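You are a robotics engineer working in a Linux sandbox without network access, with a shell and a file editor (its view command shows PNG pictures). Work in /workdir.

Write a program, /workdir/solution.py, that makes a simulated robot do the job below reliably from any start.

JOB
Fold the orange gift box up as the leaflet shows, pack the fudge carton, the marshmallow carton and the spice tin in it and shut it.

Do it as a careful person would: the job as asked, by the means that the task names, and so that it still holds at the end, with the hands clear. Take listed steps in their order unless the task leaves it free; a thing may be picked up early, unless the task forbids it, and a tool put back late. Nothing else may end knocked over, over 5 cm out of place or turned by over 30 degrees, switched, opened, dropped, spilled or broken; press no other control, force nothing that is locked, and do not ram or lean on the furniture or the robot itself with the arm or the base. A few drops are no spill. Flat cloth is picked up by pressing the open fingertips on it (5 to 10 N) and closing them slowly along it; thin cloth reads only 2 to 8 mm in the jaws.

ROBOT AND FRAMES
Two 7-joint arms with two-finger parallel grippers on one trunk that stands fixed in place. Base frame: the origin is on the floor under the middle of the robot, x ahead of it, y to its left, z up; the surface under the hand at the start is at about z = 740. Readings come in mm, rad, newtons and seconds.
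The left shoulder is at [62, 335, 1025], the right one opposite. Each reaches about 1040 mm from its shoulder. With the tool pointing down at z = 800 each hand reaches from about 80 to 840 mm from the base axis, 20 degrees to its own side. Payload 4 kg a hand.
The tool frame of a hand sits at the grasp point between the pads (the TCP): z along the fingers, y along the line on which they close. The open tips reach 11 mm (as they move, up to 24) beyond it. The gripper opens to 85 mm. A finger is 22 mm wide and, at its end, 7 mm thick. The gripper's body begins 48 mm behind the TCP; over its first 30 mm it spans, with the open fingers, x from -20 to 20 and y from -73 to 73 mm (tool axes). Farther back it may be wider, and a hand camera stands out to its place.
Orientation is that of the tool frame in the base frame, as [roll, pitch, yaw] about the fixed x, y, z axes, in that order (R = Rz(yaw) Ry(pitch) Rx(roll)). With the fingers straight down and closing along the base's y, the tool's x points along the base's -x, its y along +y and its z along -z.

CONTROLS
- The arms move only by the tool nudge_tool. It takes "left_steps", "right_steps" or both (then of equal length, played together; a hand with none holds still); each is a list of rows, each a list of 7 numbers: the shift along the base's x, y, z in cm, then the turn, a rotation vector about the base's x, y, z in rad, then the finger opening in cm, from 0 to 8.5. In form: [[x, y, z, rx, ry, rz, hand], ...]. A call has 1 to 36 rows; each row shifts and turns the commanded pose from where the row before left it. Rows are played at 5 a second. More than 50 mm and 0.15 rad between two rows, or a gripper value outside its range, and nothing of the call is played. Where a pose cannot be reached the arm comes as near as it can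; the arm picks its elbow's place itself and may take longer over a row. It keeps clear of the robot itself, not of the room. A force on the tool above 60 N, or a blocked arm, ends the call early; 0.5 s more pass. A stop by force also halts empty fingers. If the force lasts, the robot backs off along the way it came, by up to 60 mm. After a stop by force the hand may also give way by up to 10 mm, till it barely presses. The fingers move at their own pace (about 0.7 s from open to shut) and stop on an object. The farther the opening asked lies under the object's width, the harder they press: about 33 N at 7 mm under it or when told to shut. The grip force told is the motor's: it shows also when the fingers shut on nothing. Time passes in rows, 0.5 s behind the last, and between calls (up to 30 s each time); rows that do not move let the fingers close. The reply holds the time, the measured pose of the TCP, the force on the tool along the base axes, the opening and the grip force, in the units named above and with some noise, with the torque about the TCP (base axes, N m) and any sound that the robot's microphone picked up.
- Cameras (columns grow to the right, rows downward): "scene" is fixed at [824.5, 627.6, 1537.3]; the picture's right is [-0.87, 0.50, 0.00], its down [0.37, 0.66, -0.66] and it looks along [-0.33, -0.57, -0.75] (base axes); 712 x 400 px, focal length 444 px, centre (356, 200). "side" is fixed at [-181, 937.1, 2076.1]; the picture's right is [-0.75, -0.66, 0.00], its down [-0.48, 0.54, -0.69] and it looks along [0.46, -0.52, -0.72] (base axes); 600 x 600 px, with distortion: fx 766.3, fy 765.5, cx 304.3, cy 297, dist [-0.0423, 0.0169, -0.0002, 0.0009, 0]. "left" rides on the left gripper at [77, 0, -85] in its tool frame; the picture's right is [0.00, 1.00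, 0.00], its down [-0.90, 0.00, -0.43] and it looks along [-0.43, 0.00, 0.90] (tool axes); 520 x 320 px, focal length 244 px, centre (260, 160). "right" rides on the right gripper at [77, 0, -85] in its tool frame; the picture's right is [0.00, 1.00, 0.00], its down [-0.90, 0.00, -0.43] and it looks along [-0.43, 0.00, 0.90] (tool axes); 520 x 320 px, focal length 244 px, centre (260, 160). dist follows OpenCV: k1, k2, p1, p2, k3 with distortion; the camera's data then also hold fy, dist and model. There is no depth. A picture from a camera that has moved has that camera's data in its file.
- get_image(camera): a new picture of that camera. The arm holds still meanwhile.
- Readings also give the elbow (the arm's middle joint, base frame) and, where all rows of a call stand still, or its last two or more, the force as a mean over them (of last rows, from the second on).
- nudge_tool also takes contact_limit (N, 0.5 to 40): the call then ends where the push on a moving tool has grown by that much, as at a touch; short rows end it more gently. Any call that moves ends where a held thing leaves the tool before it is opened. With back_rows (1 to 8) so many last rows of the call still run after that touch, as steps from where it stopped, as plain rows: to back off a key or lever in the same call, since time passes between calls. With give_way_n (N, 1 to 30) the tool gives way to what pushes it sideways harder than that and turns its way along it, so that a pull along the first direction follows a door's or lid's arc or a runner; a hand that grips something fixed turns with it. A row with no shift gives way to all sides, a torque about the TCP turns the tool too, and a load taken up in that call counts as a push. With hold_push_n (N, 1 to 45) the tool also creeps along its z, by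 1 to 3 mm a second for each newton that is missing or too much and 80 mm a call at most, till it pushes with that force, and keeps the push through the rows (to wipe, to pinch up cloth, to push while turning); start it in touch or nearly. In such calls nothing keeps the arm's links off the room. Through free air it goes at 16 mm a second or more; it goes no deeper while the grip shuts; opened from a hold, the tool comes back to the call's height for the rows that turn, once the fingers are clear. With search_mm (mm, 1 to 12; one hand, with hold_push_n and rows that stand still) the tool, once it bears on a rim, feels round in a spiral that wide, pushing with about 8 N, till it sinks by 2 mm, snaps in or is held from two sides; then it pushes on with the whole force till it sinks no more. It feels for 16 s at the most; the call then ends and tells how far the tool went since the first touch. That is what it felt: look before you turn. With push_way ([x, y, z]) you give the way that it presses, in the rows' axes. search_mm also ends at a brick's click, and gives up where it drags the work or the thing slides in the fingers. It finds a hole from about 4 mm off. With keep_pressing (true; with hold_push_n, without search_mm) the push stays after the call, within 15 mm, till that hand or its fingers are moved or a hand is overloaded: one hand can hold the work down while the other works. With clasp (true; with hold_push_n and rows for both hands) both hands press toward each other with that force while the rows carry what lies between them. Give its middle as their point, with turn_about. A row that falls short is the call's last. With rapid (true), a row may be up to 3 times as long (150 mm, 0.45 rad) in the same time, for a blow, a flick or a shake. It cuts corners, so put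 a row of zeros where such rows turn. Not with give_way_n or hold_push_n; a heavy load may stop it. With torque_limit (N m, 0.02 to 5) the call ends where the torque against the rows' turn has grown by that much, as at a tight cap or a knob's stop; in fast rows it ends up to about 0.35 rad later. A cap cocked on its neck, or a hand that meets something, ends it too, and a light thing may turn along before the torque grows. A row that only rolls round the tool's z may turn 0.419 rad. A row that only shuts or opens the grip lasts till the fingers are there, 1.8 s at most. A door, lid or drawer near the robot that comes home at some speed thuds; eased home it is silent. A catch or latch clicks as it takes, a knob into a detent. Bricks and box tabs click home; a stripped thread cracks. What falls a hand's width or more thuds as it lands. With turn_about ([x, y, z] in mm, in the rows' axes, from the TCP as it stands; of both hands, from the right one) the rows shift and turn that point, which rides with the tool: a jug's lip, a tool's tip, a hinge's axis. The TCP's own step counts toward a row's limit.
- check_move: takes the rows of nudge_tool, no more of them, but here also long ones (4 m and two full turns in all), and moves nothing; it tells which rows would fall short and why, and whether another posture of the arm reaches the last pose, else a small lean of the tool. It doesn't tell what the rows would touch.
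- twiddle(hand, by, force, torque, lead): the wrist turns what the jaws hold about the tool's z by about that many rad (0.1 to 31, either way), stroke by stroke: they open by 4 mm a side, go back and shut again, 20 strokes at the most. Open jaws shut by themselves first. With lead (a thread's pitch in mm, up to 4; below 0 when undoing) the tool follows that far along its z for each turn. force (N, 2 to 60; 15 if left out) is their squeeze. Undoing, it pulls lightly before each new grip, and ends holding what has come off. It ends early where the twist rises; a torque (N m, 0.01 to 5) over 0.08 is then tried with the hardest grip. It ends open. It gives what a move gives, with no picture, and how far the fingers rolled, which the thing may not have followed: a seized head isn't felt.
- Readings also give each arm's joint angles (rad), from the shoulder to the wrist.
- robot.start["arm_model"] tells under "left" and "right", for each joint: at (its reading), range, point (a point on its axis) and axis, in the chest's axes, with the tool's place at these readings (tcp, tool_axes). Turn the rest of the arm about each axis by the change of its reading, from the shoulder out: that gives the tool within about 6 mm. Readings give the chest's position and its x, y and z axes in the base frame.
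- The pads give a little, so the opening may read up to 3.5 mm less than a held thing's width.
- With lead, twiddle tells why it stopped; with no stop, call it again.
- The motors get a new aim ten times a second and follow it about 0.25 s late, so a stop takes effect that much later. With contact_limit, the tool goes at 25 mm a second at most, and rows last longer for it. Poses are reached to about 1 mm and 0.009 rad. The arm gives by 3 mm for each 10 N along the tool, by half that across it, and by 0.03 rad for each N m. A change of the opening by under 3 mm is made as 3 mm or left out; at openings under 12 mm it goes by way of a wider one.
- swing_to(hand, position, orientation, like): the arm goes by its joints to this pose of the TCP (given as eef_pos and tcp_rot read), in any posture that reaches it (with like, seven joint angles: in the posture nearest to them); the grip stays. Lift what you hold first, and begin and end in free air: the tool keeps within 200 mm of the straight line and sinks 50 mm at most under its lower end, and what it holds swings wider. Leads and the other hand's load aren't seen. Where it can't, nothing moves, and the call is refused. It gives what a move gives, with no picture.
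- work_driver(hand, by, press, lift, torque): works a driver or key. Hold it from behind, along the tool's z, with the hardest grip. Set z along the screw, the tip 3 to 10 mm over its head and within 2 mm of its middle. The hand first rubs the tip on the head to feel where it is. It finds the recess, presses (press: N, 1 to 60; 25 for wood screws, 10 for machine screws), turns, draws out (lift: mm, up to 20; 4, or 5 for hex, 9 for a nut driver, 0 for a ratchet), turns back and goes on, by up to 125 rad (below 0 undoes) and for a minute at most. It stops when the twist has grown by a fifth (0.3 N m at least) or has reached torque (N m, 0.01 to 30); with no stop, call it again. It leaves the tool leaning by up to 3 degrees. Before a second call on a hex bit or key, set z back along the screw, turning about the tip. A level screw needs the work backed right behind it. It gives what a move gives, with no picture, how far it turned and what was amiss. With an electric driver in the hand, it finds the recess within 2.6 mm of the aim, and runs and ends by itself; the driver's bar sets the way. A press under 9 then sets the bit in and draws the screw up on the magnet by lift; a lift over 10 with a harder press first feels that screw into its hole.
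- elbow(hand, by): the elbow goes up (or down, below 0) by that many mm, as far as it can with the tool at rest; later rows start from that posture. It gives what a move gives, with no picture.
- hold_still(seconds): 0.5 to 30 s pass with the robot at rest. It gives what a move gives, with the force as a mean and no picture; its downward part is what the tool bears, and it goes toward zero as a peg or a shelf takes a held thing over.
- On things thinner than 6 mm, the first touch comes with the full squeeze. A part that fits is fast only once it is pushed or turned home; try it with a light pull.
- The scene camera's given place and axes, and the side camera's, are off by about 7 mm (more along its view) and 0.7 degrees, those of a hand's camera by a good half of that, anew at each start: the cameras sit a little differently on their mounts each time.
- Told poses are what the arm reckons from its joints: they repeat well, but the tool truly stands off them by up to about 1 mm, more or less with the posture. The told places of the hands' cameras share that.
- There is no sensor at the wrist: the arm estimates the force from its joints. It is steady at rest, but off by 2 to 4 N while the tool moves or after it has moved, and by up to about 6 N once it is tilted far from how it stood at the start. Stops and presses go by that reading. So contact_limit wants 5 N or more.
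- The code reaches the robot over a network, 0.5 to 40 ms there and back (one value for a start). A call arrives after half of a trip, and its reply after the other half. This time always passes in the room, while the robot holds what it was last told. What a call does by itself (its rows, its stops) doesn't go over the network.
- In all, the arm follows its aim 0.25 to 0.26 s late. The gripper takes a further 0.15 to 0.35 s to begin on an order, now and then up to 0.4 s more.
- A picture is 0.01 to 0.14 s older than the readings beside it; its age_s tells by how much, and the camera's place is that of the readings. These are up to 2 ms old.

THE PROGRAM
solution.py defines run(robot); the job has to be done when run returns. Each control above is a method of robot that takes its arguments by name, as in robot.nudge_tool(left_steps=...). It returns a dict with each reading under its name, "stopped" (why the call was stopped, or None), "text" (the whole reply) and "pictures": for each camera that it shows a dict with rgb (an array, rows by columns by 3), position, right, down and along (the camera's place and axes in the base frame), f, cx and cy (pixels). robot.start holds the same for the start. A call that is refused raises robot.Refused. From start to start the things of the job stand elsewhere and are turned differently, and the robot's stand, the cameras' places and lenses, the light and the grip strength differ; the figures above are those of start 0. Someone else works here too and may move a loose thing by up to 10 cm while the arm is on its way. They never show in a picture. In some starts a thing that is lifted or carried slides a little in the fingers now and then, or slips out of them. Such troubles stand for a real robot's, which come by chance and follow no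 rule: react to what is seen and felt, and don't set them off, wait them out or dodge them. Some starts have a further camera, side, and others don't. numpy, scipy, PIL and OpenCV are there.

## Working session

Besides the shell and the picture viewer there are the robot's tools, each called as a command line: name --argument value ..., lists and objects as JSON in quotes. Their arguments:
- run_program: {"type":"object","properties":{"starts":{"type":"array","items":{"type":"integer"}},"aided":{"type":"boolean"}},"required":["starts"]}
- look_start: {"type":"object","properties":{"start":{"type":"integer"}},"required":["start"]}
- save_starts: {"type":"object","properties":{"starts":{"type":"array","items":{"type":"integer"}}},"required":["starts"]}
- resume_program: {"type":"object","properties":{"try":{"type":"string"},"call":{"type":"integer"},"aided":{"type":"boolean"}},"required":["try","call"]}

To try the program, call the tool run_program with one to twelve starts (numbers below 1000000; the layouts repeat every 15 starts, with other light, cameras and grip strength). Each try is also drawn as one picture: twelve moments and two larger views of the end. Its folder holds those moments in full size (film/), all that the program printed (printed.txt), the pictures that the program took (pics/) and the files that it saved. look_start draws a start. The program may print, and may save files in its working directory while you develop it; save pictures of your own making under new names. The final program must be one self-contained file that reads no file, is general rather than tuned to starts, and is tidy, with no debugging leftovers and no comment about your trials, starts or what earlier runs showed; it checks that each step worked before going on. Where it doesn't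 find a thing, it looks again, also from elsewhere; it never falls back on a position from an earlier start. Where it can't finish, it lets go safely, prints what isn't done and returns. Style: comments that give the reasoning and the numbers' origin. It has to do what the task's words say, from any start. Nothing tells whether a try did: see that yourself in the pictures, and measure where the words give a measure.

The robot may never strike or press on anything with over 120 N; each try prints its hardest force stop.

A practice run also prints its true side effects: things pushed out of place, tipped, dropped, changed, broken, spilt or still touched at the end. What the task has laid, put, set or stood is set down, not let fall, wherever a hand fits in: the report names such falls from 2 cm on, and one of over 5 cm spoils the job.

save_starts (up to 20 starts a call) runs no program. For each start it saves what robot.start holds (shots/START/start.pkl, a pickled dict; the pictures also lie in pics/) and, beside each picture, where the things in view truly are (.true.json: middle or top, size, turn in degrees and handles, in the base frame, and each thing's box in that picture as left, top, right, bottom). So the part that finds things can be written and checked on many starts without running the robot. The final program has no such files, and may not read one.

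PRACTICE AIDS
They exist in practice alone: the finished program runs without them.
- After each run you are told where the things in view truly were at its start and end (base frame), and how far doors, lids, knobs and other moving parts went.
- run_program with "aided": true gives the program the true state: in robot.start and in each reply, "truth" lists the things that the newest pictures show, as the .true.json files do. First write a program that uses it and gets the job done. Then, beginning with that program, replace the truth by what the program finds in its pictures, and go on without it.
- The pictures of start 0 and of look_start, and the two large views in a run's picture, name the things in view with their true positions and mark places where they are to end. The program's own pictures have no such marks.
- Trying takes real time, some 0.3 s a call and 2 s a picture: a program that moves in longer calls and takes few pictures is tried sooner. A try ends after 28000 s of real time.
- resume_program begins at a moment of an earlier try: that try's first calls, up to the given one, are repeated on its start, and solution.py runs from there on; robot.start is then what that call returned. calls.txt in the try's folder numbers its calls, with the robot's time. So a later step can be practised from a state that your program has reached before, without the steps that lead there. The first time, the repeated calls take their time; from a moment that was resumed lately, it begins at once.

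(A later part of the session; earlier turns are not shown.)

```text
truly, at the end (base frame, mm): orange gift box middle [519.0, -6.0, 741.0], turned -91.0 degrees; fudge carton middle [520.0, 44.0, 758.0], turned -2.0 degrees; orange gift box inside top [523.0, -6.0, 743.0], turned -91.0 degrees; marshmallow carton middle [517.0, -8.0, 759.0], turned 177.0 degrees; spice tin middle [505.0, -59.0, 759.0], turned 95.0 degrees; orange gift box left wall top middle [521.0, 89.0, 800.0], turned to 89.4 degrees (shut 90.0, open 0.0); orange gift box right wall top middle [516.0, -101.0, 800.0], turned to 90.3 degrees (shut 90.0, open 0.0); orange gift box left lid wing middle [521.0, 82.0, 776.0], turned to 88.9 degrees (shut 90.0, open 0.0); orange gift box left outer wall middle [521.0, 93.0, 771.0], turned to 89.5 degrees (shut 90.0, open 0.0); orange gift box right lid wing middle [516.0, -93.0, 776.0], turned to 88.9 degrees (shut 90.0, open 0.0); orange gift box right outer wall middle [516.0, -104.0, 771.0], turned to 89.5 degrees (shut 90.0, open 0.0); orange gift box left inner wall middle [521.0, 86.0, 771.0], turned to 89.9 degrees (shut 90.0, open 0.0); orange gift box right inner wall middle [517.0, -97.0, 771.0], turned to 88.9 degrees (shut 90.0, open 0.0); orange gift box left front ear middle [487.0, 90.0, 770.0], turned to 89.5 degrees (shut 90.0, open 0.0); orange gift box right back ear middle [550.0, -102.0, 769.0], turned to 89.6 degrees (shut 90.0, open 0.0); orange gift box left back ear middle [555.0, 89.0, 769.0], turned to 89.5 degrees (shut 90.0, open 0.0)
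truly, parts that move: orange gift box right lid wing turns from 90 (shut) to 0 (open) degrees: 0 at the start, -1.2 to 150.6 on the way, 88.9 at the end; orange gift box tuck flap turns from 90 (shut) to 0 (open) degrees: -0 at the start, -1.3 to 122.1 on the way, 88.9 at the end; orange gift box lid turns from 90 (shut) to 0 (open) degrees: -0 at the start, -4.8 to 90.7 on the way, 90.7 at the end; orange gift box right back ear turns from 90 (shut) to 0 (open) degrees: 0 at the start, -0.1 to 155.7 on the way, 89.6 at the end; orange gift box back wall turns from 90 (shut) to 0 (open) degrees: -0 at the start, -1.5 to 134.1 on the way, 89.2 at the end; orange gift box left lid wing turns from 90 (shut) to 0 (open) degrees: 0 at the start, -2.4 to 149.3 on the way, 88.9 at the end; orange gift box front wall turns from 90 (shut) to 0 (open) degrees: 0 at the start, 0 to 130.8 on the way, 89.2 at the end; orange gift box right front ear turns from 90 (shut) to 0 (open) degrees: -0 at the start, -0 to 156.5 on the way, 89.5 at the end
The box is folded, packed and shut.

start 103: the program ran to its end; ended at 911 s after 459 calls; force stops 0; side effects: none; picture: runs/061_start103/film.png
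truly, at the start (base frame, mm): orange gift box middle [554.0, 93.0, 741.0], turned 148.0 degrees; fudge carton middle [652.0, 405.0, 755.0], turned -155.0 degrees; orange gift box inside top [552.0, 90.0, 743.0], turned 148.0 degrees; marshmallow carton middle [490.0, 420.0, 756.0], turned 177.0 degrees; spice tin middle [622.0, -218.0, 756.0], turned 74.0 degrees; orange gift box left lid wing middle [549.0, -118.0, 741.0], turned to 0.0 degrees (shut 90.0, open 0.0); orange gift box lid middle [458.0, -59.0, 741.0], turned to -0.0 degrees (shut 90.0, open 0.0); orange gift box left back ear middle [610.0, -48.0, 741.0], turned to 0.0 degrees (shut 90.0, open 0.0); orange gift box tuck flap middle [412.0, -130.0, 741.0], turned to 0.0 degrees (shut 90.0, open 0.0); orange gift box back wall middle [506.0, 16.0, 741.0], turned to -0.0 degrees (shut 90.0, open 0.0); orange gift box left outer wall middle [662.0, 24.0, 741.0], turned to 0.0 degrees (shut 90.0, open 0.0); orange gift box right front ear middle [499.0, 234.0, 741.0], turned to -0.0 degrees (shut 90.0, open 0.0); orange gift box right lid wing middle [366.0, -2.0, 741.0], turned to 0.0 degrees (shut 90.0, open 0.0); orange gift box left wall top middle [689.0, 7.0, 741.0], turned to 0.0 degrees (shut 90.0, open 0.0); orange gift box left inner wall middle [716.0, -10.0, 741.0], turned to 0.0 degrees (shut 90.0, open 0.0); orange gift box right back ear middle [403.0, 83.0, 741.0], turned to 0.0 degrees (shut 90.0, open 0.0)
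truly, at the end (base frame, mm): orange gift box middle [516.0, -2.0, 741.0], turned -92.0 degrees; fudge carton middle [518.0, 46.0, 758.0], turned -2.0 degrees; orange gift box inside top [520.0, -2.0, 743.0], turned -92.0 degrees; marshmallow carton middle [511.0, -6.0, 759.0], turned -3.0 degrees; spice tin middle [501.0, -52.0, 759.0], turned 117.0 degrees; orange gift box left wall top middle [520.0, 94.0, 800.0], turned to 90.0 degrees (shut 90.0, open 0.0); orange gift box right wall top middle [512.0, -97.0, 800.0], turned to 90.1 degrees (shut 90.0, open 0.0); orange gift box left lid wing middle [519.0, 86.0, 776.0], turned to 88.9 degrees (shut 90.0, open 0.0); orange gift box left outer wall middle [520.0, 97.0, 771.0], turned to 89.5 degrees (shut 90.0, open 0.0); orange gift box right lid wing middle [512.0, -89.0, 776.0], turned to 88.9 degrees (shut 90.0, open 0.0); orange gift box right outer wall middle [511.0, -100.0, 771.0], turned to 89.5 degrees (shut 90.0, open 0.0); orange gift box left inner wall middle [520.0, 90.0, 771.0], turned to 89.3 degrees (shut 90.0, open 0.0); orange gift box right inner wall middle [512.0, -93.0, 771.0], turned to 89.2 degrees (shut 90.0, open 0.0); orange gift box left front ear middle [485.0, 95.0, 770.0], turned to 89.5 degrees (shut 90.0, open 0.0); orange gift box right back ear middle [545.0, -98.0, 769.0], turned to 89.6 degrees (shut 90.0, open 0.0); orange gift box left back ear middle [553.0, 92.0, 769.0], turned to 89.5 degrees (shut 90.0, open 0.0)
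truly, parts that move: orange gift box left lid wing turns from 90 (shut) to 0 (open) degrees: 0 at the start, 0 to 151.8 on the way, 88.9 at the end; orange gift box lid turns from 90 (shut) to 0 (open) degrees: -0 at the start, -5.3 to 90.7 on the way, 90.7 at the end; orange gift box left back ear turns from 90 (shut) to 0 (open) degrees: 0 at the start, -10.9 to 150.6 on the way, 89.5 at the end; orange gift box tuck flap turns from 90 (shut) to 0 (open) degrees: 0 at the start, -0.5 to 121.3 on the way, 88.8 at the end; orange gift box back wall turns from 90 (shut) to 0 (open) degrees: -0 at the start, -1.1 to 134.2 on the way, 89.2 at the end; orange gift box left outer wall turns from 90 (shut) to 0 (open) degrees: 0 at the start, -0.1 to 93.5 on the way, 89.5 at the end; orange gift box right front ear turns from 90 (shut) to 0 (open) degrees: -0 at the start, -0 to 156.3 on the way, 89.5 at the end; orange gift box right lid wing turns from 90 (shut) to 0 (open) degrees: 0 at the start, -0.7 to 151.3 on the way, 88.9 at the end
raise the back wall: not done yet
raise the back wall: not done yet
The box is folded, packed and shut.

start 104: the program ran to its end; ended at 848 s after 422 calls; force stops 0; side effects: none; picture: runs/061_start104/film.png
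truly, at the start (base frame, mm): orange gift box middle [566.0, -18.0, 741.0], turned 76.0 degrees; fudge carton middle [610.0, 347.0, 755.0], turned -101.0 degrees; orange gift box inside top [562.0, -17.0, 743.0], turned 76.0 degrees; marshmallow carton middle [487.0, 409.0, 756.0], turned 47.0 degrees; spice tin middle [755.0, -315.0, 756.0], turned -165.0 degrees; orange gift box right back ear middle [509.0, 123.0, 741.0], turned to 0.0 degrees (shut 90.0, open 0.0); orange gift box right lid wing middle [416.0, 131.0, 741.0], turned to 0.0 degrees (shut 90.0, open 0.0); orange gift box right inner wall middle [612.0, 169.0, 741.0], turned to 0.0 degrees (shut 90.0, open 0.0); orange gift box left wall top middle [527.0, -173.0, 741.0], turned to 0.0 degrees (shut 90.0, open 0.0); orange gift box left inner wall middle [520.0, -204.0, 741.0], turned to 0.0 degrees (shut 90.0, open 0.0); orange gift box left outer wall middle [535.0, -141.0, 741.0], turned to 0.0 degrees (shut 90.0, open 0.0); orange gift box right wall top middle [604.0, 138.0, 741.0], turned to 0.0 degrees (shut 90.0, open 0.0); orange gift box left back ear middle [450.0, -115.0, 741.0], turned to 0.0 degrees (shut 90.0, open 0.0); orange gift box right outer wall middle [597.0, 106.0, 741.0], turned to 0.0 degrees (shut 90.0, open 0.0); orange gift box left front ear middle [623.0, -158.0, 741.0], turned to -0.0 degrees (shut 90.0, open 0.0); orange gift box left lid wing middle [364.0, -79.0, 741.0], turned to 0.0 degrees (shut 90.0, open 0.0)
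truly, at the end (base frame, mm): orange gift box middle [518.0, 5.0, 741.0], turned -90.0 degrees; fudge carton middle [518.0, 52.0, 758.0], turned 179.0 degrees; orange gift box inside top [522.0, 4.0, 743.0], turned -90.0 degrees; marshmallow carton middle [508.0, 1.0, 759.0], turned 178.0 degrees; spice tin middle [506.0, -49.0, 759.0], turned -120.0 degrees; orange gift box right wall top middle [517.0, -91.0, 800.0], turned to 84.9 degrees (shut 90.0, open 0.0); orange gift box left wall top middle [519.0, 100.0, 799.0], turned to 90.7 degrees (shut 90.0, open 0.0); orange gift box right lid wing middle [517.0, -83.0, 776.0], turned to 89.0 degrees (shut 90.0, open 0.0); orange gift box left lid wing middle [518.0, 92.0, 776.0], turned to 88.9 degrees (shut 90.0, open 0.0); orange gift box right outer wall middle [517.0, -94.0, 771.0], turned to 89.5 degrees (shut 90.0, open 0.0); orange gift box left outer wall middle [519.0, 103.0, 771.0], turned to 89.5 degrees (shut 90.0, open 0.0); orange gift box right inner wall middle [517.0, -87.0, 772.0], turned to 94.4 degrees (shut 90.0, open 0.0); orange gift box left inner wall middle [519.0, 96.0, 771.0], turned to 88.6 degrees (shut 90.0, open 0.0); orange gift box right front ear middle [482.0, -90.0, 770.0], turned to 89.5 degrees (shut 90.0, open 0.0); orange gift box left front ear middle [484.0, 100.0, 770.0], turned to 89.5 degrees (shut 90.0, open 0.0); orange gift box right back ear middle [551.0, -91.0, 769.0], turned to 89.6 degrees (shut 90.0, open 0.0)
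truly, parts that move: orange gift box right back ear turns from 90 (shut) to 0 (open) degrees: 0 at the start, 0 to 157.5 on the way, 89.6 at the end; orange gift box right lid wing turns from 90 (shut) to 0 (open) degrees: 0 at the start, -1.2 to 150.4 on the way, 89 at the end; orange gift box right inner wall turns from 90 (shut) to 0 (open) degrees: 0 at the start, 0 to 109.2 on the way, 94.4 at the end; orange gift box left wall top turns from 90 (shut) to 0 (open) degrees: 0 at the start, 0 to 99.2 on the way, 90.7 at the end; orange gift box left inner wall turns from 90 (shut) to 0 (open) degrees: 0 at the start, 0 to 109.8 on the way, 88.6 at the end; orange gift box left outer wall turns from 90 (shut) to 0 (open) degrees: 0 at the start, -0.2 to 94.2 on the way, 89.5 at the end; orange gift box right wall top turns from 90 (shut) to 0 (open) degrees: 0 at the start, 0 to 99.1 on the way, 84.9 at the end; orange gift box left back ear turns from 90 (shut) to 0 (open) degrees: 0 at the start, -0.4 to 154.8 on the way, 89.5 at the end
move the things to be packed aside: the fudge carton is not squarely between the fingers
move the things to be packed aside: not done yet
The box is folded, packed and shut.

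start 105: the program ran to its end; ended at 844 s after 447 calls; force stops 0; side effects: none; picture: runs/061_start105/film.png
truly, at the start (base frame, mm): orange gift box middle [525.0, 51.0, 741.0], turned -100.0 degrees; fudge carton middle [605.0, 407.0, 755.0], turned 167.0 degrees; orange gift box inside top [529.0, 50.0, 743.0], turned -100.0 degrees; marshmallow carton middle [453.0, 354.0, 756.0], turned -24.0 degrees; spice tin middle [722.0, -229.0, 756.0], turned -171.0 degrees; orange gift box right inner wall middle [490.0, -137.0, 741.0], turned to 0.0 degrees (shut 90.0, open 0.0); orange gift box right wall top middle [496.0, -106.0, 741.0], turned to 0.0 degrees (shut 90.0, open 0.0); orange gift box right outer wall middle [502.0, -74.0, 741.0], turned to 0.0 degrees (shut 90.0, open 0.0); orange gift box right back ear middle [591.0, -85.0, 741.0], turned to 0.0 degrees (shut 90.0, open 0.0); orange gift box right front ear middle [415.0, -53.0, 741.0], turned to -0.0 degrees (shut 90.0, open 0.0); orange gift box left inner wall middle [559.0, 240.0, 741.0], turned to 0.0 degrees (shut 90.0, open 0.0); orange gift box right lid wing middle [683.0, -88.0, 741.0], turned to 0.0 degrees (shut 90.0, open 0.0); orange gift box left wall top middle [553.0, 208.0, 741.0], turned to 0.0 degrees (shut 90.0, open 0.0); orange gift box back wall middle [614.0, 35.0, 741.0], turned to -0.0 degrees (shut 90.0, open 0.0); orange gift box left front ear middle [459.0, 187.0, 741.0], turned to -0.0 degrees (shut 90.0, open 0.0); orange gift box left outer wall middle [548.0, 177.0, 741.0], turned to 0.0 degrees (shut 90.0, open 0.0)
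truly, at the end (base frame, mm): orange gift box middle [517.0, 0.0, 741.0], turned -91.0 degrees; fudge carton middle [518.0, 50.0, 758.0], turned -1.0 degrees; orange gift box inside top [521.0, 0.0, 743.0], turned -91.0 degrees; marshmallow carton middle [514.0, -2.0, 759.0], turned -180.0 degrees; spice tin middle [504.0, -50.0, 759.0], turned -126.0 degrees; orange gift box right wall top middle [516.0, -95.0, 800.0], turned to 82.6 degrees (shut 90.0, open 0.0); orange gift box left wall top middle [519.0, 96.0, 800.0], turned to 89.0 degrees (shut 90.0, open 0.0); orange gift box right lid wing middle [516.0, -87.0, 776.0], turned to 89.0 degrees (shut 90.0, open 0.0); orange gift box right outer wall middle [516.0, -98.0, 771.0], turned to 89.6 degrees (shut 90.0, open 0.0); orange gift box left lid wing middle [519.0, 88.0, 776.0], turned to 88.9 degrees (shut 90.0, open 0.0); orange gift box left outer wall middle [519.0, 99.0, 771.0], turned to 89.5 degrees (shut 90.0, open 0.0); orange gift box right inner wall middle [516.0, -91.0, 772.0], turned to 96.6 degrees (shut 90.0, open 0.0); orange gift box left inner wall middle [519.0, 92.0, 771.0], turned to 90.3 degrees (shut 90.0, open 0.0); orange gift box right back ear middle [549.0, -95.0, 769.0], turned to 89.6 degrees (shut 90.0, open 0.0); orange gift box right front ear middle [481.0, -94.0, 770.0], turned to 89.5 degrees (shut 90.0, open 0.0); orange gift box left front ear middle [484.0, 96.0, 770.0], turned to 89.5 degrees (shut 90.0, open 0.0)
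truly, parts that move: orange gift box right inner wall turns from 90 (shut) to 0 (open) degrees: 0 at the start, 0 to 108.7 on the way, 96.6 at the end; orange gift box right wall top turns from 90 (shut) to 0 (open) degrees: 0 at the start, 0 to 99.2 on the way, 82.6 at the end; orange gift box right outer wall turns from 90 (shut) to 0 (open) degrees: 0 at the start, 0 to 94.3 on the way, 89.6 at the end; orange gift box right back ear turns from 90 (shut) to 0 (open) degrees: 0 at the start, 0 to 159.7 on the way, 89.6 at the end; orange gift box right front ear turns from 90 (shut) to 0 (open) degrees: -0 at the start, -0 to 156.8 on the way, 89.5 at the end; orange gift box left inner wall turns from 90 (shut) to 0 (open) degrees: 0 at the start, 0 to 110.9 on the way, 90.3 at the end; orange gift box right lid wing turns from 90 (shut) to 0 (open) degrees: 0 at the start, -0.9 to 150.2 on the way, 89 at the end; orange gift box left wall top turns from 90 (shut) to 0 (open) degrees: 0 at the start, 0 to 92.8 on the way, 89 at the end
The box is folded, packed and shut.

start 106: the program ran to its end; ended at 843 s after 446 calls; force stops 0; side effects: none; picture: runs/061_start106/film.png
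truly, at the start (base frame, mm): orange gift box middle [558.0, -46.0, 741.0], turned -115.0 degrees; fudge carton middle [764.0, 424.0, 755.0], turned -64.0 degrees; orange gift box inside top [561.0, -47.0, 743.0], turned -115.0 degrees; marshmallow carton middle [472.0, 183.0, 756.0], turned 15.0 degrees; spice tin middle [624.0, -372.0, 756.0], turned -35.0 degrees; orange gift box right inner wall middle [478.0, -220.0, 741.0], turned to 0.0 degrees (shut 90.0, open 0.0); orange gift box right wall top middle [491.0, -191.0, 741.0], turned to 0.0 degrees (shut 90.0, open 0.0); orange gift box right outer wall middle [504.0, -161.0, 741.0], turned to 0.0 degrees (shut 90.0, open 0.0); orange gift box right back ear middle [588.0, -194.0, 741.0], turned to 0.0 degrees (shut 90.0, open 0.0); orange gift box right front ear middle [426.0, -119.0, 741.0], turned to -0.0 degrees (shut 90.0, open 0.0); orange gift box left front ear middle [527.0, 103.0, 741.0], turned to -0.0 degrees (shut 90.0, open 0.0); orange gift box right lid wing middle [677.0, -219.0, 741.0], turned to 0.0 degrees (shut 90.0, open 0.0); orange gift box left inner wall middle [637.0, 129.0, 741.0], turned to 0.0 degrees (shut 90.0, open 0.0); orange gift box back wall middle [640.0, -83.0, 741.0], turned to -0.0 degrees (shut 90.0, open 0.0); orange gift box left wall top middle [624.0, 100.0, 741.0], turned to 0.0 degrees (shut 90.0, open 0.0); orange gift box left outer wall middle [611.0, 70.0, 741.0], turned to 0.0 degrees (shut 90.0, open 0.0)
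truly, at the end (base frame, mm): orange gift box middle [521.0, 1.0, 741.0], turned -91.0 degrees; fudge carton middle [523.0, 51.0, 758.0], turned 178.0 degrees; orange gift box inside top [525.0, 1.0, 743.0], turned -91.0 degrees; marshmallow carton middle [516.0, -2.0, 759.0], turned 178.0 degrees; spice tin middle [509.0, -51.0, 759.0], turned 6.0 degrees; orange gift box right wall top middle [518.0, -94.0, 799.0], turned to 90.7 degrees (shut 90.0, open 0.0); orange gift box left wall top middle [523.0, 96.0, 800.0], turned to 89.7 degrees (shut 90.0, open 0.0); orange gift box right lid wing middle [518.0, -86.0, 776.0], turned to 88.9 degrees (shut 90.0, open 0.0); orange gift box left lid wing middle [523.0, 88.0, 776.0], turned to 88.9 degrees (shut 90.0, open 0.0); orange gift box right outer wall middle [518.0, -98.0, 771.0], turned to 89.5 degrees (shut 90.0, open 0.0); orange gift box left outer wall middle [523.0, 99.0, 771.0], turned to 89.5 degrees (shut 90.0, open 0.0); orange gift box right inner wall middle [518.0, -90.0, 771.0], turned to 88.6 degrees (shut 90.0, open 0.0); orange gift box left inner wall middle [523.0, 92.0, 771.0], turned to 89.6 degrees (shut 90.0, open 0.0); orange gift box left front ear middle [489.0, 97.0, 770.0], turned to 89.5 degrees (shut 90.0, open 0.0); orange gift box right back ear middle [552.0, -95.0, 769.0], turned to 89.6 degrees (shut 90.0, open 0.0); orange gift box right front ear middle [484.0, -93.0, 770.0], turned to 89.5 degrees (shut 90.0, open 0.0)
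truly, parts that move: orange gift box right inner wall turns from 90 (shut) to 0 (open) degrees: 0 at the start, 0 to 110 on the way, 88.6 at the end; orange gift box right wall top turns from 90 (shut) to 0 (open) degrees: 0 at the start, 0 to 99.3 on the way, 90.7 at the end; orange gift box right outer wall turns from 90 (shut) to 0 (open) degrees: 0 at the start, 0 to 94.2 on the way, 89.5 at the end; orange gift box right back ear turns from 90 (shut) to 0 (open) degrees: 0 at the start, 0 to 158.2 on the way, 89.6 at the end; orange gift box right front ear turns from 90 (shut) to 0 (open) degrees: -0 at the start, -0 to 158.9 on the way, 89.5 at the end; orange gift box left front ear turns from 90 (shut) to 0 (open) degrees: -0 at the start, -0 to 159.5 on the way, 89.5 at the end; orange gift box right lid wing turns from 90 (shut) to 0 (open) degrees: 0 at the start, -1 to 153.2 on the way, 88.9 at the end; orange gift box left inner wall turns from 90 (shut) to 0 (open) degrees: 0 at the start, 0 to 112.9 on the way, 89.6 at the end
move the things to be packed aside: the spice tin is not squarely between the fingers
move the things to be packed aside: not done yet
pack the spice tin: the spice tin has slipped from the fingers
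pack the spice tin: not done yet
The box is folded, packed and shut.

start 107: the program ran to its end; ended at 901 s after 481 calls; force stops 0; side effects: none; picture: runs/061_start107/film.png
truly, at the start (base frame, mm): orange gift box middle [548.0, 72.0, 741.0], turned 58.0 degrees; fudge carton middle [694.0, 333.0, 755.0], turned -10.0 degrees; orange gift box inside top [545.0, 74.0, 743.0], turned 58.0 degrees; marshmallow carton middle [534.0, 276.0, 756.0], turned -150.0 degrees; spice tin middle [602.0, -184.0, 756.0], turned 125.0 degrees; orange gift box left wall top middle [463.0, -63.0, 741.0], turned to 0.0 degrees (shut 90.0, open 0.0); orange gift box left inner wall middle [446.0, -90.0, 741.0], turned to 0.0 degrees (shut 90.0, open 0.0); orange gift box left outer wall middle [480.0, -36.0, 741.0], turned to 0.0 degrees (shut 90.0, open 0.0); orange gift box right lid wing middle [453.0, 260.0, 741.0], turned to 0.0 degrees (shut 90.0, open 0.0); orange gift box left back ear middle [408.0, 16.0, 741.0], turned to 0.0 degrees (shut 90.0, open 0.0); orange gift box left front ear middle [559.0, -79.0, 741.0], turned to -0.0 degrees (shut 90.0, open 0.0); orange gift box right back ear middle [538.0, 223.0, 741.0], turned to 0.0 degrees (shut 90.0, open 0.0); orange gift box lid middle [396.0, 168.0, 741.0], turned to -0.0 degrees (shut 90.0, open 0.0); orange gift box back wall middle [471.0, 120.0, 741.0], turned to -0.0 degrees (shut 90.0, open 0.0); orange gift box tuck flap middle [324.0, 213.0, 741.0], turned to -0.0 degrees (shut 90.0, open 0.0); orange gift box right outer wall middle [616.0, 180.0, 741.0], turned to 0.0 degrees (shut 90.0, open 0.0)
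truly, at the end (base frame, mm): orange gift box middle [518.0, -4.0, 741.0], turned -91.0 degrees; fudge carton middle [518.0, 47.0, 758.0], turned 179.0 degrees; orange gift box inside top [522.0, -4.0, 743.0], turned -91.0 degrees; marshmallow carton middle [514.0, -6.0, 759.0], turned -1.0 degrees; spice tin middle [508.0, -56.0, 759.0], turned -149.0 degrees; orange gift box right wall top middle [516.0, -99.0, 800.0], turned to 84.9 degrees (shut 90.0, open 0.0); orange gift box left wall top middle [521.0, 91.0, 799.0], turned to 90.9 degrees (shut 90.0, open 0.0); orange gift box left lid wing middle [520.0, 84.0, 776.0], turned to 88.5 degrees (shut 90.0, open 0.0); orange gift box right lid wing middle [516.0, -91.0, 776.0], turned to 89.0 degrees (shut 90.0, open 0.0); orange gift box left outer wall middle [521.0, 95.0, 771.0], turned to 89.5 degrees (shut 90.0, open 0.0); orange gift box right outer wall middle [516.0, -102.0, 771.0], turned to 89.5 degrees (shut 90.0, open 0.0); orange gift box right inner wall middle [516.0, -95.0, 772.0], turned to 94.3 degrees (shut 90.0, open 0.0); orange gift box left inner wall middle [521.0, 88.0, 771.0], turned to 88.8 degrees (shut 90.0, open 0.0); orange gift box right back ear middle [550.0, -100.0, 769.0], turned to 89.6 degrees (shut 90.0, open 0.0); orange gift box left front ear middle [486.0, 92.0, 770.0], turned to 89.7 degrees (shut 90.0, open 0.0); orange gift box left back ear middle [554.0, 90.0, 769.0], turned to 89.6 degrees (shut 90.0, open 0.0)
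truly, parts that move: orange gift box left wall top turns from 90 (shut) to 0 (open) degrees: 0 at the start, 0 to 95 on the way, 90.9 at the end; orange gift box left inner wall turns from 90 (shut) to 0 (open) degrees: 0 at the start, 0 to 110 on the way, 88.8 at the end; orange gift box left outer wall turns from 90 (shut) to 0 (open) degrees: 0 at the start, 0 to 95.8 on the way, 89.5 at the end; orange gift box right lid wing turns from 90 (shut) to 0 (open) degrees: 0 at the start, -1.1 to 149.2 on the way, 89 at the end; orange gift box left back ear turns from 90 (shut) to 0 (open) degrees: 0 at the start, -0.7 to 153.5 on the way, 89.6 at the end; orange gift box left front ear turns from 90 (shut) to 0 (open) degrees: -0 at the start, -0 to 163.5 on the way, 89.7 at the end; orange gift box right back ear turns from 90 (shut) to 0 (open) degrees: 0 at the start, -0.2 to 158.9 on the way, 89.6 at the end; orange gift box lid turns from 90 (shut) to 0 (open) degrees: -0 at the start, -5.3 to 91 on the way, 91 at the end
pack the spice tin: the spice tin has slipped from the fingers
pack the spice tin: not done yet
pack the spice tin: the spice tin has slipped from the fingers
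pack the spice tin: not done yet
The box is folded, packed and shut.

start 108: the program ran to its end; ended at 796 s after 405 calls; force stops 0; side effects: none; picture: runs/061_start108/film.png
truly, at the start (base frame, mm): orange gift box middle [619.0, 103.0, 741.0], turned 161.0 degrees; fudge carton middle [521.0, 378.0, 755.0], turned -32.0 degrees; orange gift box inside top [618.0, 99.0, 743.0], turned 161.0 degrees; marshmallow carton middle [601.0, 411.0, 756.0], turned -91.0 degrees; spice tin middle [722.0, -220.0, 756.0], turned 156.0 degrees; orange gift box lid middle [559.0, -66.0, 741.0], turned to -0.0 degrees (shut 90.0, open 0.0); orange gift box tuck flap middle [531.0, -147.0, 741.0], turned to -0.0 degrees (shut 90.0, open 0.0); orange gift box right lid wing middle [457.0, -32.0, 741.0], turned to 0.0 degrees (shut 90.0, open 0.0); orange gift box back wall middle [589.0, 17.0, 741.0], turned to -0.0 degrees (shut 90.0, open 0.0); orange gift box left lid wing middle [661.0, -104.0, 741.0], turned to 0.0 degrees (shut 90.0, open 0.0); orange gift box right front ear middle [533.0, 228.0, 741.0], turned to -0.0 degrees (shut 90.0, open 0.0); orange gift box right back ear middle [474.0, 59.0, 741.0], turned to 0.0 degrees (shut 90.0, open 0.0); orange gift box left back ear middle [705.0, -22.0, 741.0], turned to 0.0 degrees (shut 90.0, open 0.0); orange gift box right outer wall middle [499.0, 145.0, 741.0], turned to 0.0 degrees (shut 90.0, open 0.0); orange gift box right inner wall middle [438.0, 167.0, 741.0], turned to 0.0 degrees (shut 90.0, open 0.0); orange gift box right wall top middle [468.0, 156.0, 741.0], turned to 0.0 degrees (shut 90.0, open 0.0)
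truly, at the end (base frame, mm): orange gift box middle [509.0, -6.0, 741.0], turned -95.0 degrees; fudge carton middle [513.0, 44.0, 758.0], turned 175.0 degrees; orange gift box inside top [513.0, -6.0, 743.0], turned -95.0 degrees; marshmallow carton middle [508.0, -8.0, 759.0], turned 174.0 degrees; spice tin middle [490.0, -58.0, 759.0], turned -163.0 degrees; orange gift box right wall top middle [501.0, -101.0, 800.0], turned to 82.4 degrees (shut 90.0, open 0.0); orange gift box left wall top middle [518.0, 89.0, 800.0], turned to 88.9 degrees (shut 90.0, open 0.0); orange gift box right lid wing middle [501.0, -93.0, 776.0], turned to 89.0 degrees (shut 90.0, open 0.0); orange gift box right outer wall middle [500.0, -104.0, 771.0], turned to 89.6 degrees (shut 90.0, open 0.0); orange gift box left lid wing middle [517.0, 81.0, 776.0], turned to 88.9 degrees (shut 90.0, open 0.0); orange gift box right inner wall middle [501.0, -97.0, 772.0], turned to 96.8 degrees (shut 90.0, open 0.0); orange gift box left outer wall middle [518.0, 92.0, 771.0], turned to 89.5 degrees (shut 90.0, open 0.0); orange gift box right back ear middle [534.0, -104.0, 769.0], turned to 89.6 degrees (shut 90.0, open 0.0); orange gift box left inner wall middle [517.0, 85.0, 771.0], turned to 90.4 degrees (shut 90.0, open 0.0); orange gift box left front ear middle [483.0, 92.0, 770.0], turned to 89.5 degrees (shut 90.0, open 0.0); orange gift box left back ear middle [551.0, 86.0, 769.0], turned to 89.5 degrees (shut 90.0, open 0.0)
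truly, parts that move: orange gift box lid turns from 90 (shut) to 0 (open) degrees: -0 at the start, -4.9 to 91 on the way, 91 at the end; orange gift box tuck flap turns from 90 (shut) to 0 (open) degrees: -0 at the start, -0.2 to 125.1 on the way, 88.5 at the end; orange gift box right lid wing turns from 90 (shut) to 0 (open) degrees: 0 at the start, -0.6 to 150.2 on the way, 89 at the end; orange gift box back wall turns from 90 (shut) to 0 (open) degrees: -0 at the start, -1 to 134 on the way, 89.2 at the end; orange gift box left lid wing turns from 90 (shut) to 0 (open) degrees: 0 at the start, -1.5 to 151 on the way, 88.9 at the end; orange gift box right front ear turns from 90 (shut) to 0 (open) degrees: -0 at the start, -0 to 159.4 on the way, 89.5 at the end; orange gift box right back ear turns from 90 (shut) to 0 (open) degrees: 0 at the start, -0.1 to 157 on the way, 89.6 at the end; orange gift box left back ear turns from 90 (shut) to 0 (open) degrees: 0 at the start, -0.5 to 150.1 on the way, 89.5 at the end
The box is folded, packed and shut.

start 109: the program ran to its end; ended at 803 s after 417 calls; force stops 0; side effects: none; picture: runs/061_start109/film.png
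truly, at the start (base frame, mm): orange gift box middle [591.0, -22.0, 741.0], turned -95.0 degrees; fudge carton middle [772.0, 188.0, 755.0], turned 84.0 degrees; orange gift box inside top [595.0, -22.0, 743.0], turned -95.0 degrees; marshmallow carton middle [680.0, 263.0, 756.0], turned -137.0 degrees; spice tin middle [566.0, -516.0, 756.0], turned 52.0 degrees; orange gift box right front ear middle [492.0, -136.0, 741.0], turned to -0.0 degrees (shut 90.0, open 0.0); orange gift box right inner wall middle [576.0, -213.0, 741.0], turned to 0.0 degrees (shut 90.0, open 0.0); orange gift box right wall top middle [578.0, -181.0, 741.0], turned to 0.0 degrees (shut 90.0, open 0.0); orange gift box right outer wall middle [581.0, -149.0, 741.0], turned to 0.0 degrees (shut 90.0, open 0.0); orange gift box right back ear middle [670.0, -151.0, 741.0], turned to 0.0 degrees (shut 90.0, open 0.0); orange gift box front wall middle [501.0, -14.0, 741.0], turned to 0.0 degrees (shut 90.0, open 0.0); orange gift box back wall middle [682.0, -29.0, 741.0], turned to -0.0 degrees (shut 90.0, open 0.0); orange gift box right lid wing middle [763.0, -144.0, 741.0], turned to 0.0 degrees (shut 90.0, open 0.0); orange gift box left front ear middle [512.0, 107.0, 741.0], turned to -0.0 degrees (shut 90.0, open 0.0); orange gift box lid middle [770.0, -36.0, 741.0], turned to -0.0 degrees (shut 90.0, open 0.0); orange gift box left outer wall middle [602.0, 105.0, 741.0], turned to 0.0 degrees (shut 90.0, open 0.0)
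truly, at the end (base frame, mm): orange gift box middle [514.0, 2.0, 741.0], turned -92.0 degrees; fudge carton middle [515.0, 52.0, 758.0], turned -3.0 degrees; orange gift box inside top [518.0, 2.0, 743.0], turned -92.0 degrees; marshmallow carton middle [512.0, 0.0, 759.0], turned -2.0 degrees; spice tin middle [500.0, -50.0, 759.0], turned 111.0 degrees; orange gift box right wall top middle [510.0, -93.0, 800.0], turned to 81.1 degrees (shut 90.0, open 0.0); orange gift box left wall top middle [518.0, 97.0, 800.0], turned to 89.8 degrees (shut 90.0, open 0.0); orange gift box right lid wing middle [510.0, -86.0, 776.0], turned to 89.0 degrees (shut 90.0, open 0.0); orange gift box right outer wall middle [510.0, -97.0, 771.0], turned to 89.6 degrees (shut 90.0, open 0.0); orange gift box right inner wall middle [510.0, -90.0, 772.0], turned to 98.1 degrees (shut 90.0, open 0.0); orange gift box left lid wing middle [517.0, 89.0, 776.0], turned to 88.9 degrees (shut 90.0, open 0.0); orange gift box left outer wall middle [518.0, 100.0, 771.0], turned to 89.5 degrees (shut 90.0, open 0.0); orange gift box right back ear middle [544.0, -95.0, 769.0], turned to 89.6 degrees (shut 90.0, open 0.0); orange gift box left inner wall middle [517.0, 93.0, 771.0], turned to 89.5 degrees (shut 90.0, open 0.0); orange gift box right front ear middle [476.0, -92.0, 770.0], turned to 89.5 degrees (shut 90.0, open 0.0); orange gift box left front ear middle [483.0, 98.0, 770.0], turned to 89.5 degrees (shut 90.0, open 0.0)
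truly, parts that move: orange gift box right front ear turns from 90 (shut) to 0 (open) degrees: -0 at the start, -0 to 158.9 on the way, 89.5 at the end; orange gift box right inner wall turns from 90 (shut) to 0 (open) degrees: 0 at the start, 0 to 109.4 on the way, 98.1 at the end; orange gift box right wall top turns from 90 (shut) to 0 (open) degrees: 0 at the start, 0 to 99.4 on the way, 81.1 at the end; orange gift box right outer wall turns from 90 (shut) to 0 (open) degrees: 0 at the start, 0 to 93.7 on the way, 89.6 at the end; orange gift box right back ear turns from 90 (shut) to 0 (open) degrees: 0 at the start, -0.2 to 156.8 on the way, 89.6 at the end; orange gift box front wall turns from 90 (shut) to 0 (open) degrees: 0 at the start, 0 to 131.7 on the way, 89.3 at the end; orange gift box back wall turns from 90 (shut) to 0 (open) degrees: -0 at the start, -0.7 to 134.2 on the way, 89.2 at the end; orange gift box right lid wing turns from 90 (shut) to 0 (open) degrees: 0 at the start, -1.4 to 152 on the way, 89 at the end
move the things to be packed aside: the fudge carton has slipped from the fingers
move the things to be packed aside: not done yet
The box is folded, packed and shut.

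start 110: the program ran to its end; ended at 810 s after 415 calls; force stops 0; side effects: none; picture: runs/061_start110/film.png
truly, at the start (base frame, mm): orange gift box middle [591.0, -35.0, 741.0], turned 128.0 degrees; fudge carton middle [722.0, 240.0, 755.0], turned 146.0 degrees; orange gift box inside top [587.0, -38.0, 743.0], turned 128.0 degrees; marshmallow carton middle [610.0, 343.0, 756.0], turned -61.0 degrees; spice tin middle [703.0, -400.0, 756.0], turned -47.0 degrees; orange gift box right inner wall middle [472.0, 115.0, 741.0], turned to 0.0 degrees (shut 90.0, open 0.0); orange gift box right wall top middle [491.0, 90.0, 741.0], turned to 0.0 degrees (shut 90.0, open 0.0); orange gift box right front ear middle [585.0, 116.0, 741.0], turned to -0.0 degrees (shut 90.0, open 0.0); orange gift box right outer wall middle [512.0, 65.0, 741.0], turned to 0.0 degrees (shut 90.0, open 0.0); orange gift box right back ear middle [445.0, 5.0, 741.0], turned to 0.0 degrees (shut 90.0, open 0.0); orange gift box left lid wing middle [516.0, -232.0, 741.0], turned to 0.0 degrees (shut 90.0, open 0.0); orange gift box lid middle [450.0, -146.0, 741.0], turned to -0.0 degrees (shut 90.0, open 0.0); orange gift box front wall middle [661.0, 21.0, 741.0], turned to 0.0 degrees (shut 90.0, open 0.0); orange gift box tuck flap middle [383.0, -199.0, 741.0], turned to -0.0 degrees (shut 90.0, open 0.0); orange gift box left back ear middle [596.0, -186.0, 741.0], turned to 0.0 degrees (shut 90.0, open 0.0); orange gift box back wall middle [519.0, -91.0, 741.0], turned to -0.0 degrees (shut 90.0, open 0.0)
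truly, at the end (base frame, mm): orange gift box middle [518.0, 11.0, 741.0], turned -92.0 degrees; fudge carton middle [514.0, 55.0, 758.0], turned -1.0 degrees; marshmallow carton middle [512.0, 7.0, 759.0], turned 177.0 degrees; spice tin middle [505.0, -39.0, 759.0], turned -2.0 degrees; orange gift box right wall top middle [516.0, -84.0, 800.0], turned to 82.5 degrees (shut 90.0, open 0.0); orange gift box left wall top middle [521.0, 106.0, 800.0], turned to 88.5 degrees (shut 90.0, open 0.0); orange gift box right lid wing middle [516.0, -77.0, 776.0], turned to 89.0 degrees (shut 90.0, open 0.0); orange gift box right outer wall middle [516.0, -88.0, 771.0], turned to 89.6 degrees (shut 90.0, open 0.0); orange gift box left lid wing middle [521.0, 98.0, 776.0], turned to 88.9 degrees (shut 90.0, open 0.0); orange gift box right inner wall middle [516.0, -81.0, 772.0], turned to 96.8 degrees (shut 90.0, open 0.0); orange gift box left outer wall middle [521.0, 109.0, 771.0], turned to 89.5 degrees (shut 90.0, open 0.0); orange gift box left inner wall middle [521.0, 102.0, 771.0], turned to 90.8 degrees (shut 90.0, open 0.0); orange gift box right back ear middle [549.0, -85.0, 769.0], turned to 89.6 degrees (shut 90.0, open 0.0); orange gift box right front ear middle [481.0, -83.0, 770.0], turned to 89.5 degrees (shut 90.0, open 0.0); orange gift box left front ear middle [486.0, 107.0, 770.0], turned to 89.5 degrees (shut 90.0, open 0.0); orange gift box left back ear middle [555.0, 105.0, 769.0], turned to 89.6 degrees (shut 90.0, open 0.0)
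truly, parts that move: orange gift box right inner wall turns from 90 (shut) to 0 (open) degrees: 0 at the start, 0 to 109.3 on the way, 96.8 at the end; orange gift box right wall top turns from 90 (shut) to 0 (open) degrees: 0 at the start, 0 to 99.3 on the way, 82.5 at the end; orange gift box right front ear turns from 90 (shut) to 0 (open) degrees: -0 at the start, -0 to 157.5 on the way, 89.5 at the end; orange gift box right outer wall turns from 90 (shut) to 0 (open) degrees: 0 at the start, 0 to 93.5 on the way, 89.6 at the end; orange gift box right back ear turns from 90 (shut) to 0 (open) degrees: 0 at the start, -0.1 to 158.6 on the way, 89.6 at the end; orange gift box left lid wing turns from 90 (shut) to 0 (open) degrees: 0 at the start, -2.7 to 152.6 on the way, 88.9 at the end; orange gift box lid turns from 90 (shut) to 0 (open) degrees: -0 at the start, -5.5 to 91 on the way, 90.9 at the end; orange gift box front wall turns from 90 (shut) to 0 (open) degrees: 0 at the start, 0 to 130.9 on the way, 89.2 at the end
The box is folded, packed and shut.

start 111: the program ran to its end; ended at 794 s after 405 calls; force stops 0; side effects: none; picture: runs/061_start111/film.png
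truly, at the start (base frame, mm): orange gift box middle [610.0, 6.0, 741.0], turned -92.0 degrees; fudge carton middle [821.0, 184.0, 755.0], turned -10.0 degrees; orange gift box inside top [614.0, 6.0, 743.0], turned -92.0 degrees; marshmallow carton middle [567.0, 359.0, 756.0], turned -35.0 degrees; spice tin middle [783.0, -246.0, 756.0], turned -118.0 degrees; orange gift box right front ear middle [516.0, -113.0, 741.0], turned to -0.0 degrees (shut 90.0, open 0.0); orange gift box left front ear middle [526.0, 132.0, 741.0], turned to -0.0 degrees (shut 90.0, open 0.0); orange gift box left inner wall middle [618.0, 197.0, 741.0], turned to 0.0 degrees (shut 90.0, open 0.0); orange gift box front wall middle [520.0, 10.0, 741.0], turned to 0.0 degrees (shut 90.0, open 0.0); orange gift box left wall top middle [617.0, 166.0, 741.0], turned to 0.0 degrees (shut 90.0, open 0.0); orange gift box right outer wall middle [605.0, -122.0, 741.0], turned to 0.0 degrees (shut 90.0, open 0.0); orange gift box right wall top middle [604.0, -154.0, 741.0], turned to 0.0 degrees (shut 90.0, open 0.0); orange gift box left outer wall middle [616.0, 133.0, 741.0], turned to 0.0 degrees (shut 90.0, open 0.0); orange gift box right inner wall middle [602.0, -186.0, 741.0], turned to 0.0 degrees (shut 90.0, open 0.0); orange gift box right back ear middle [694.0, -120.0, 741.0], turned to 0.0 degrees (shut 90.0, open 0.0); orange gift box left back ear middle [704.0, 124.0, 741.0], turned to 0.0 degrees (shut 90.0, open 0.0)
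truly, at the end (base frame, mm): orange gift box middle [564.0, 2.0, 741.0], turned -91.0 degrees; fudge carton middle [565.0, 54.0, 758.0], turned 179.0 degrees; orange gift box inside top [568.0, 2.0, 743.0], turned -91.0 degrees; marshmallow carton middle [560.0, 2.0, 759.0], turned 178.0 degrees; spice tin middle [550.0, -48.0, 759.0], turned -73.0 degrees; orange gift box left wall top middle [566.0, 97.0, 800.0], turned to 86.8 degrees (shut 90.0, open 0.0); orange gift box right wall top middle [562.0, -93.0, 799.0], turned to 90.6 degrees (shut 90.0, open 0.0); orange gift box left lid wing middle [565.0, 89.0, 776.0], turned to 88.5 degrees (shut 90.0, open 0.0); orange gift box left outer wall middle [566.0, 100.0, 771.0], turned to 89.5 degrees (shut 90.0, open 0.0); orange gift box right lid wing middle [562.0, -85.0, 776.0], turned to 88.9 degrees (shut 90.0, open 0.0); orange gift box left inner wall middle [566.0, 94.0, 771.0], turned to 92.9 degrees (shut 90.0, open 0.0); orange gift box right outer wall middle [562.0, -97.0, 771.0], turned to 89.5 degrees (shut 90.0, open 0.0); orange gift box left front ear middle [531.0, 98.0, 770.0], turned to 89.7 degrees (shut 90.0, open 0.0); orange gift box right inner wall middle [562.0, -89.0, 771.0], turned to 88.7 degrees (shut 90.0, open 0.0); orange gift box left back ear middle [599.0, 96.0, 769.0], turned to 89.6 degrees (shut 90.0, open 0.0); orange gift box right back ear middle [595.0, -94.0, 769.0], turned to 89.6 degrees (shut 90.0, open 0.0)
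truly, parts that move: orange gift box right front ear turns from 90 (shut) to 0 (open) degrees: -0 at the start, -0 to 161.4 on the way, 89.5 at the end; orange gift box left front ear turns from 90 (shut) to 0 (open) degrees: -0 at the start, -0 to 166.2 on the way, 89.7 at the end; orange gift box left inner wall turns from 90 (shut) to 0 (open) degrees: 0 at the start, 0 to 113 on the way, 92.9 at the end; orange gift box front wall turns from 90 (shut) to 0 (open) degrees: 0 at the start, 0 to 127.6 on the way, 89.2 at the end; orange gift box left wall top turns from 90 (shut) to 0 (open) degrees: 0 at the start, 0 to 90.7 on the way, 86.8 at the end; orange gift box right outer wall turns from 90 (shut) to 0 (open) degrees: 0 at the start, 0 to 92.9 on the way, 89.5 at the end; orange gift box right wall top turns from 90 (shut) to 0 (open) degrees: 0 at the start, 0 to 99.2 on the way, 90.6 at the end; orange gift box left outer wall turns from 90 (shut) to 0 (open) degrees: 0 at the start, 0 to 93.9 on the way, 89.5 at the end
The box is folded, packed and shut.
```

```bash
cd /workdir && cmp solution.py dev/final_061.py && echo same && wc solution.py && ls runs | tail -15 && ls runs/061_start100 runs/061_start103 && cat runs/061_start103/printed.txt
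```

```text
same
 1532 10547 84051 solution.py
058_start72
059_start72
060_start72
061_start100
061_start101
061_start102
061_start103
061_start104
061_start105
061_start106
061_start107
061_start108
061_start109
061_start110
061_start111
runs/061_start100:
calls.txt
film
film.png
pics
printed.txt
solution.py

runs/061_start103:
calls.txt
film
film.png
pics
printed.txt
solution.py
raise the back wall: not done yet
raise the back wall: not done yet
The box is folded, packed and shut.
```

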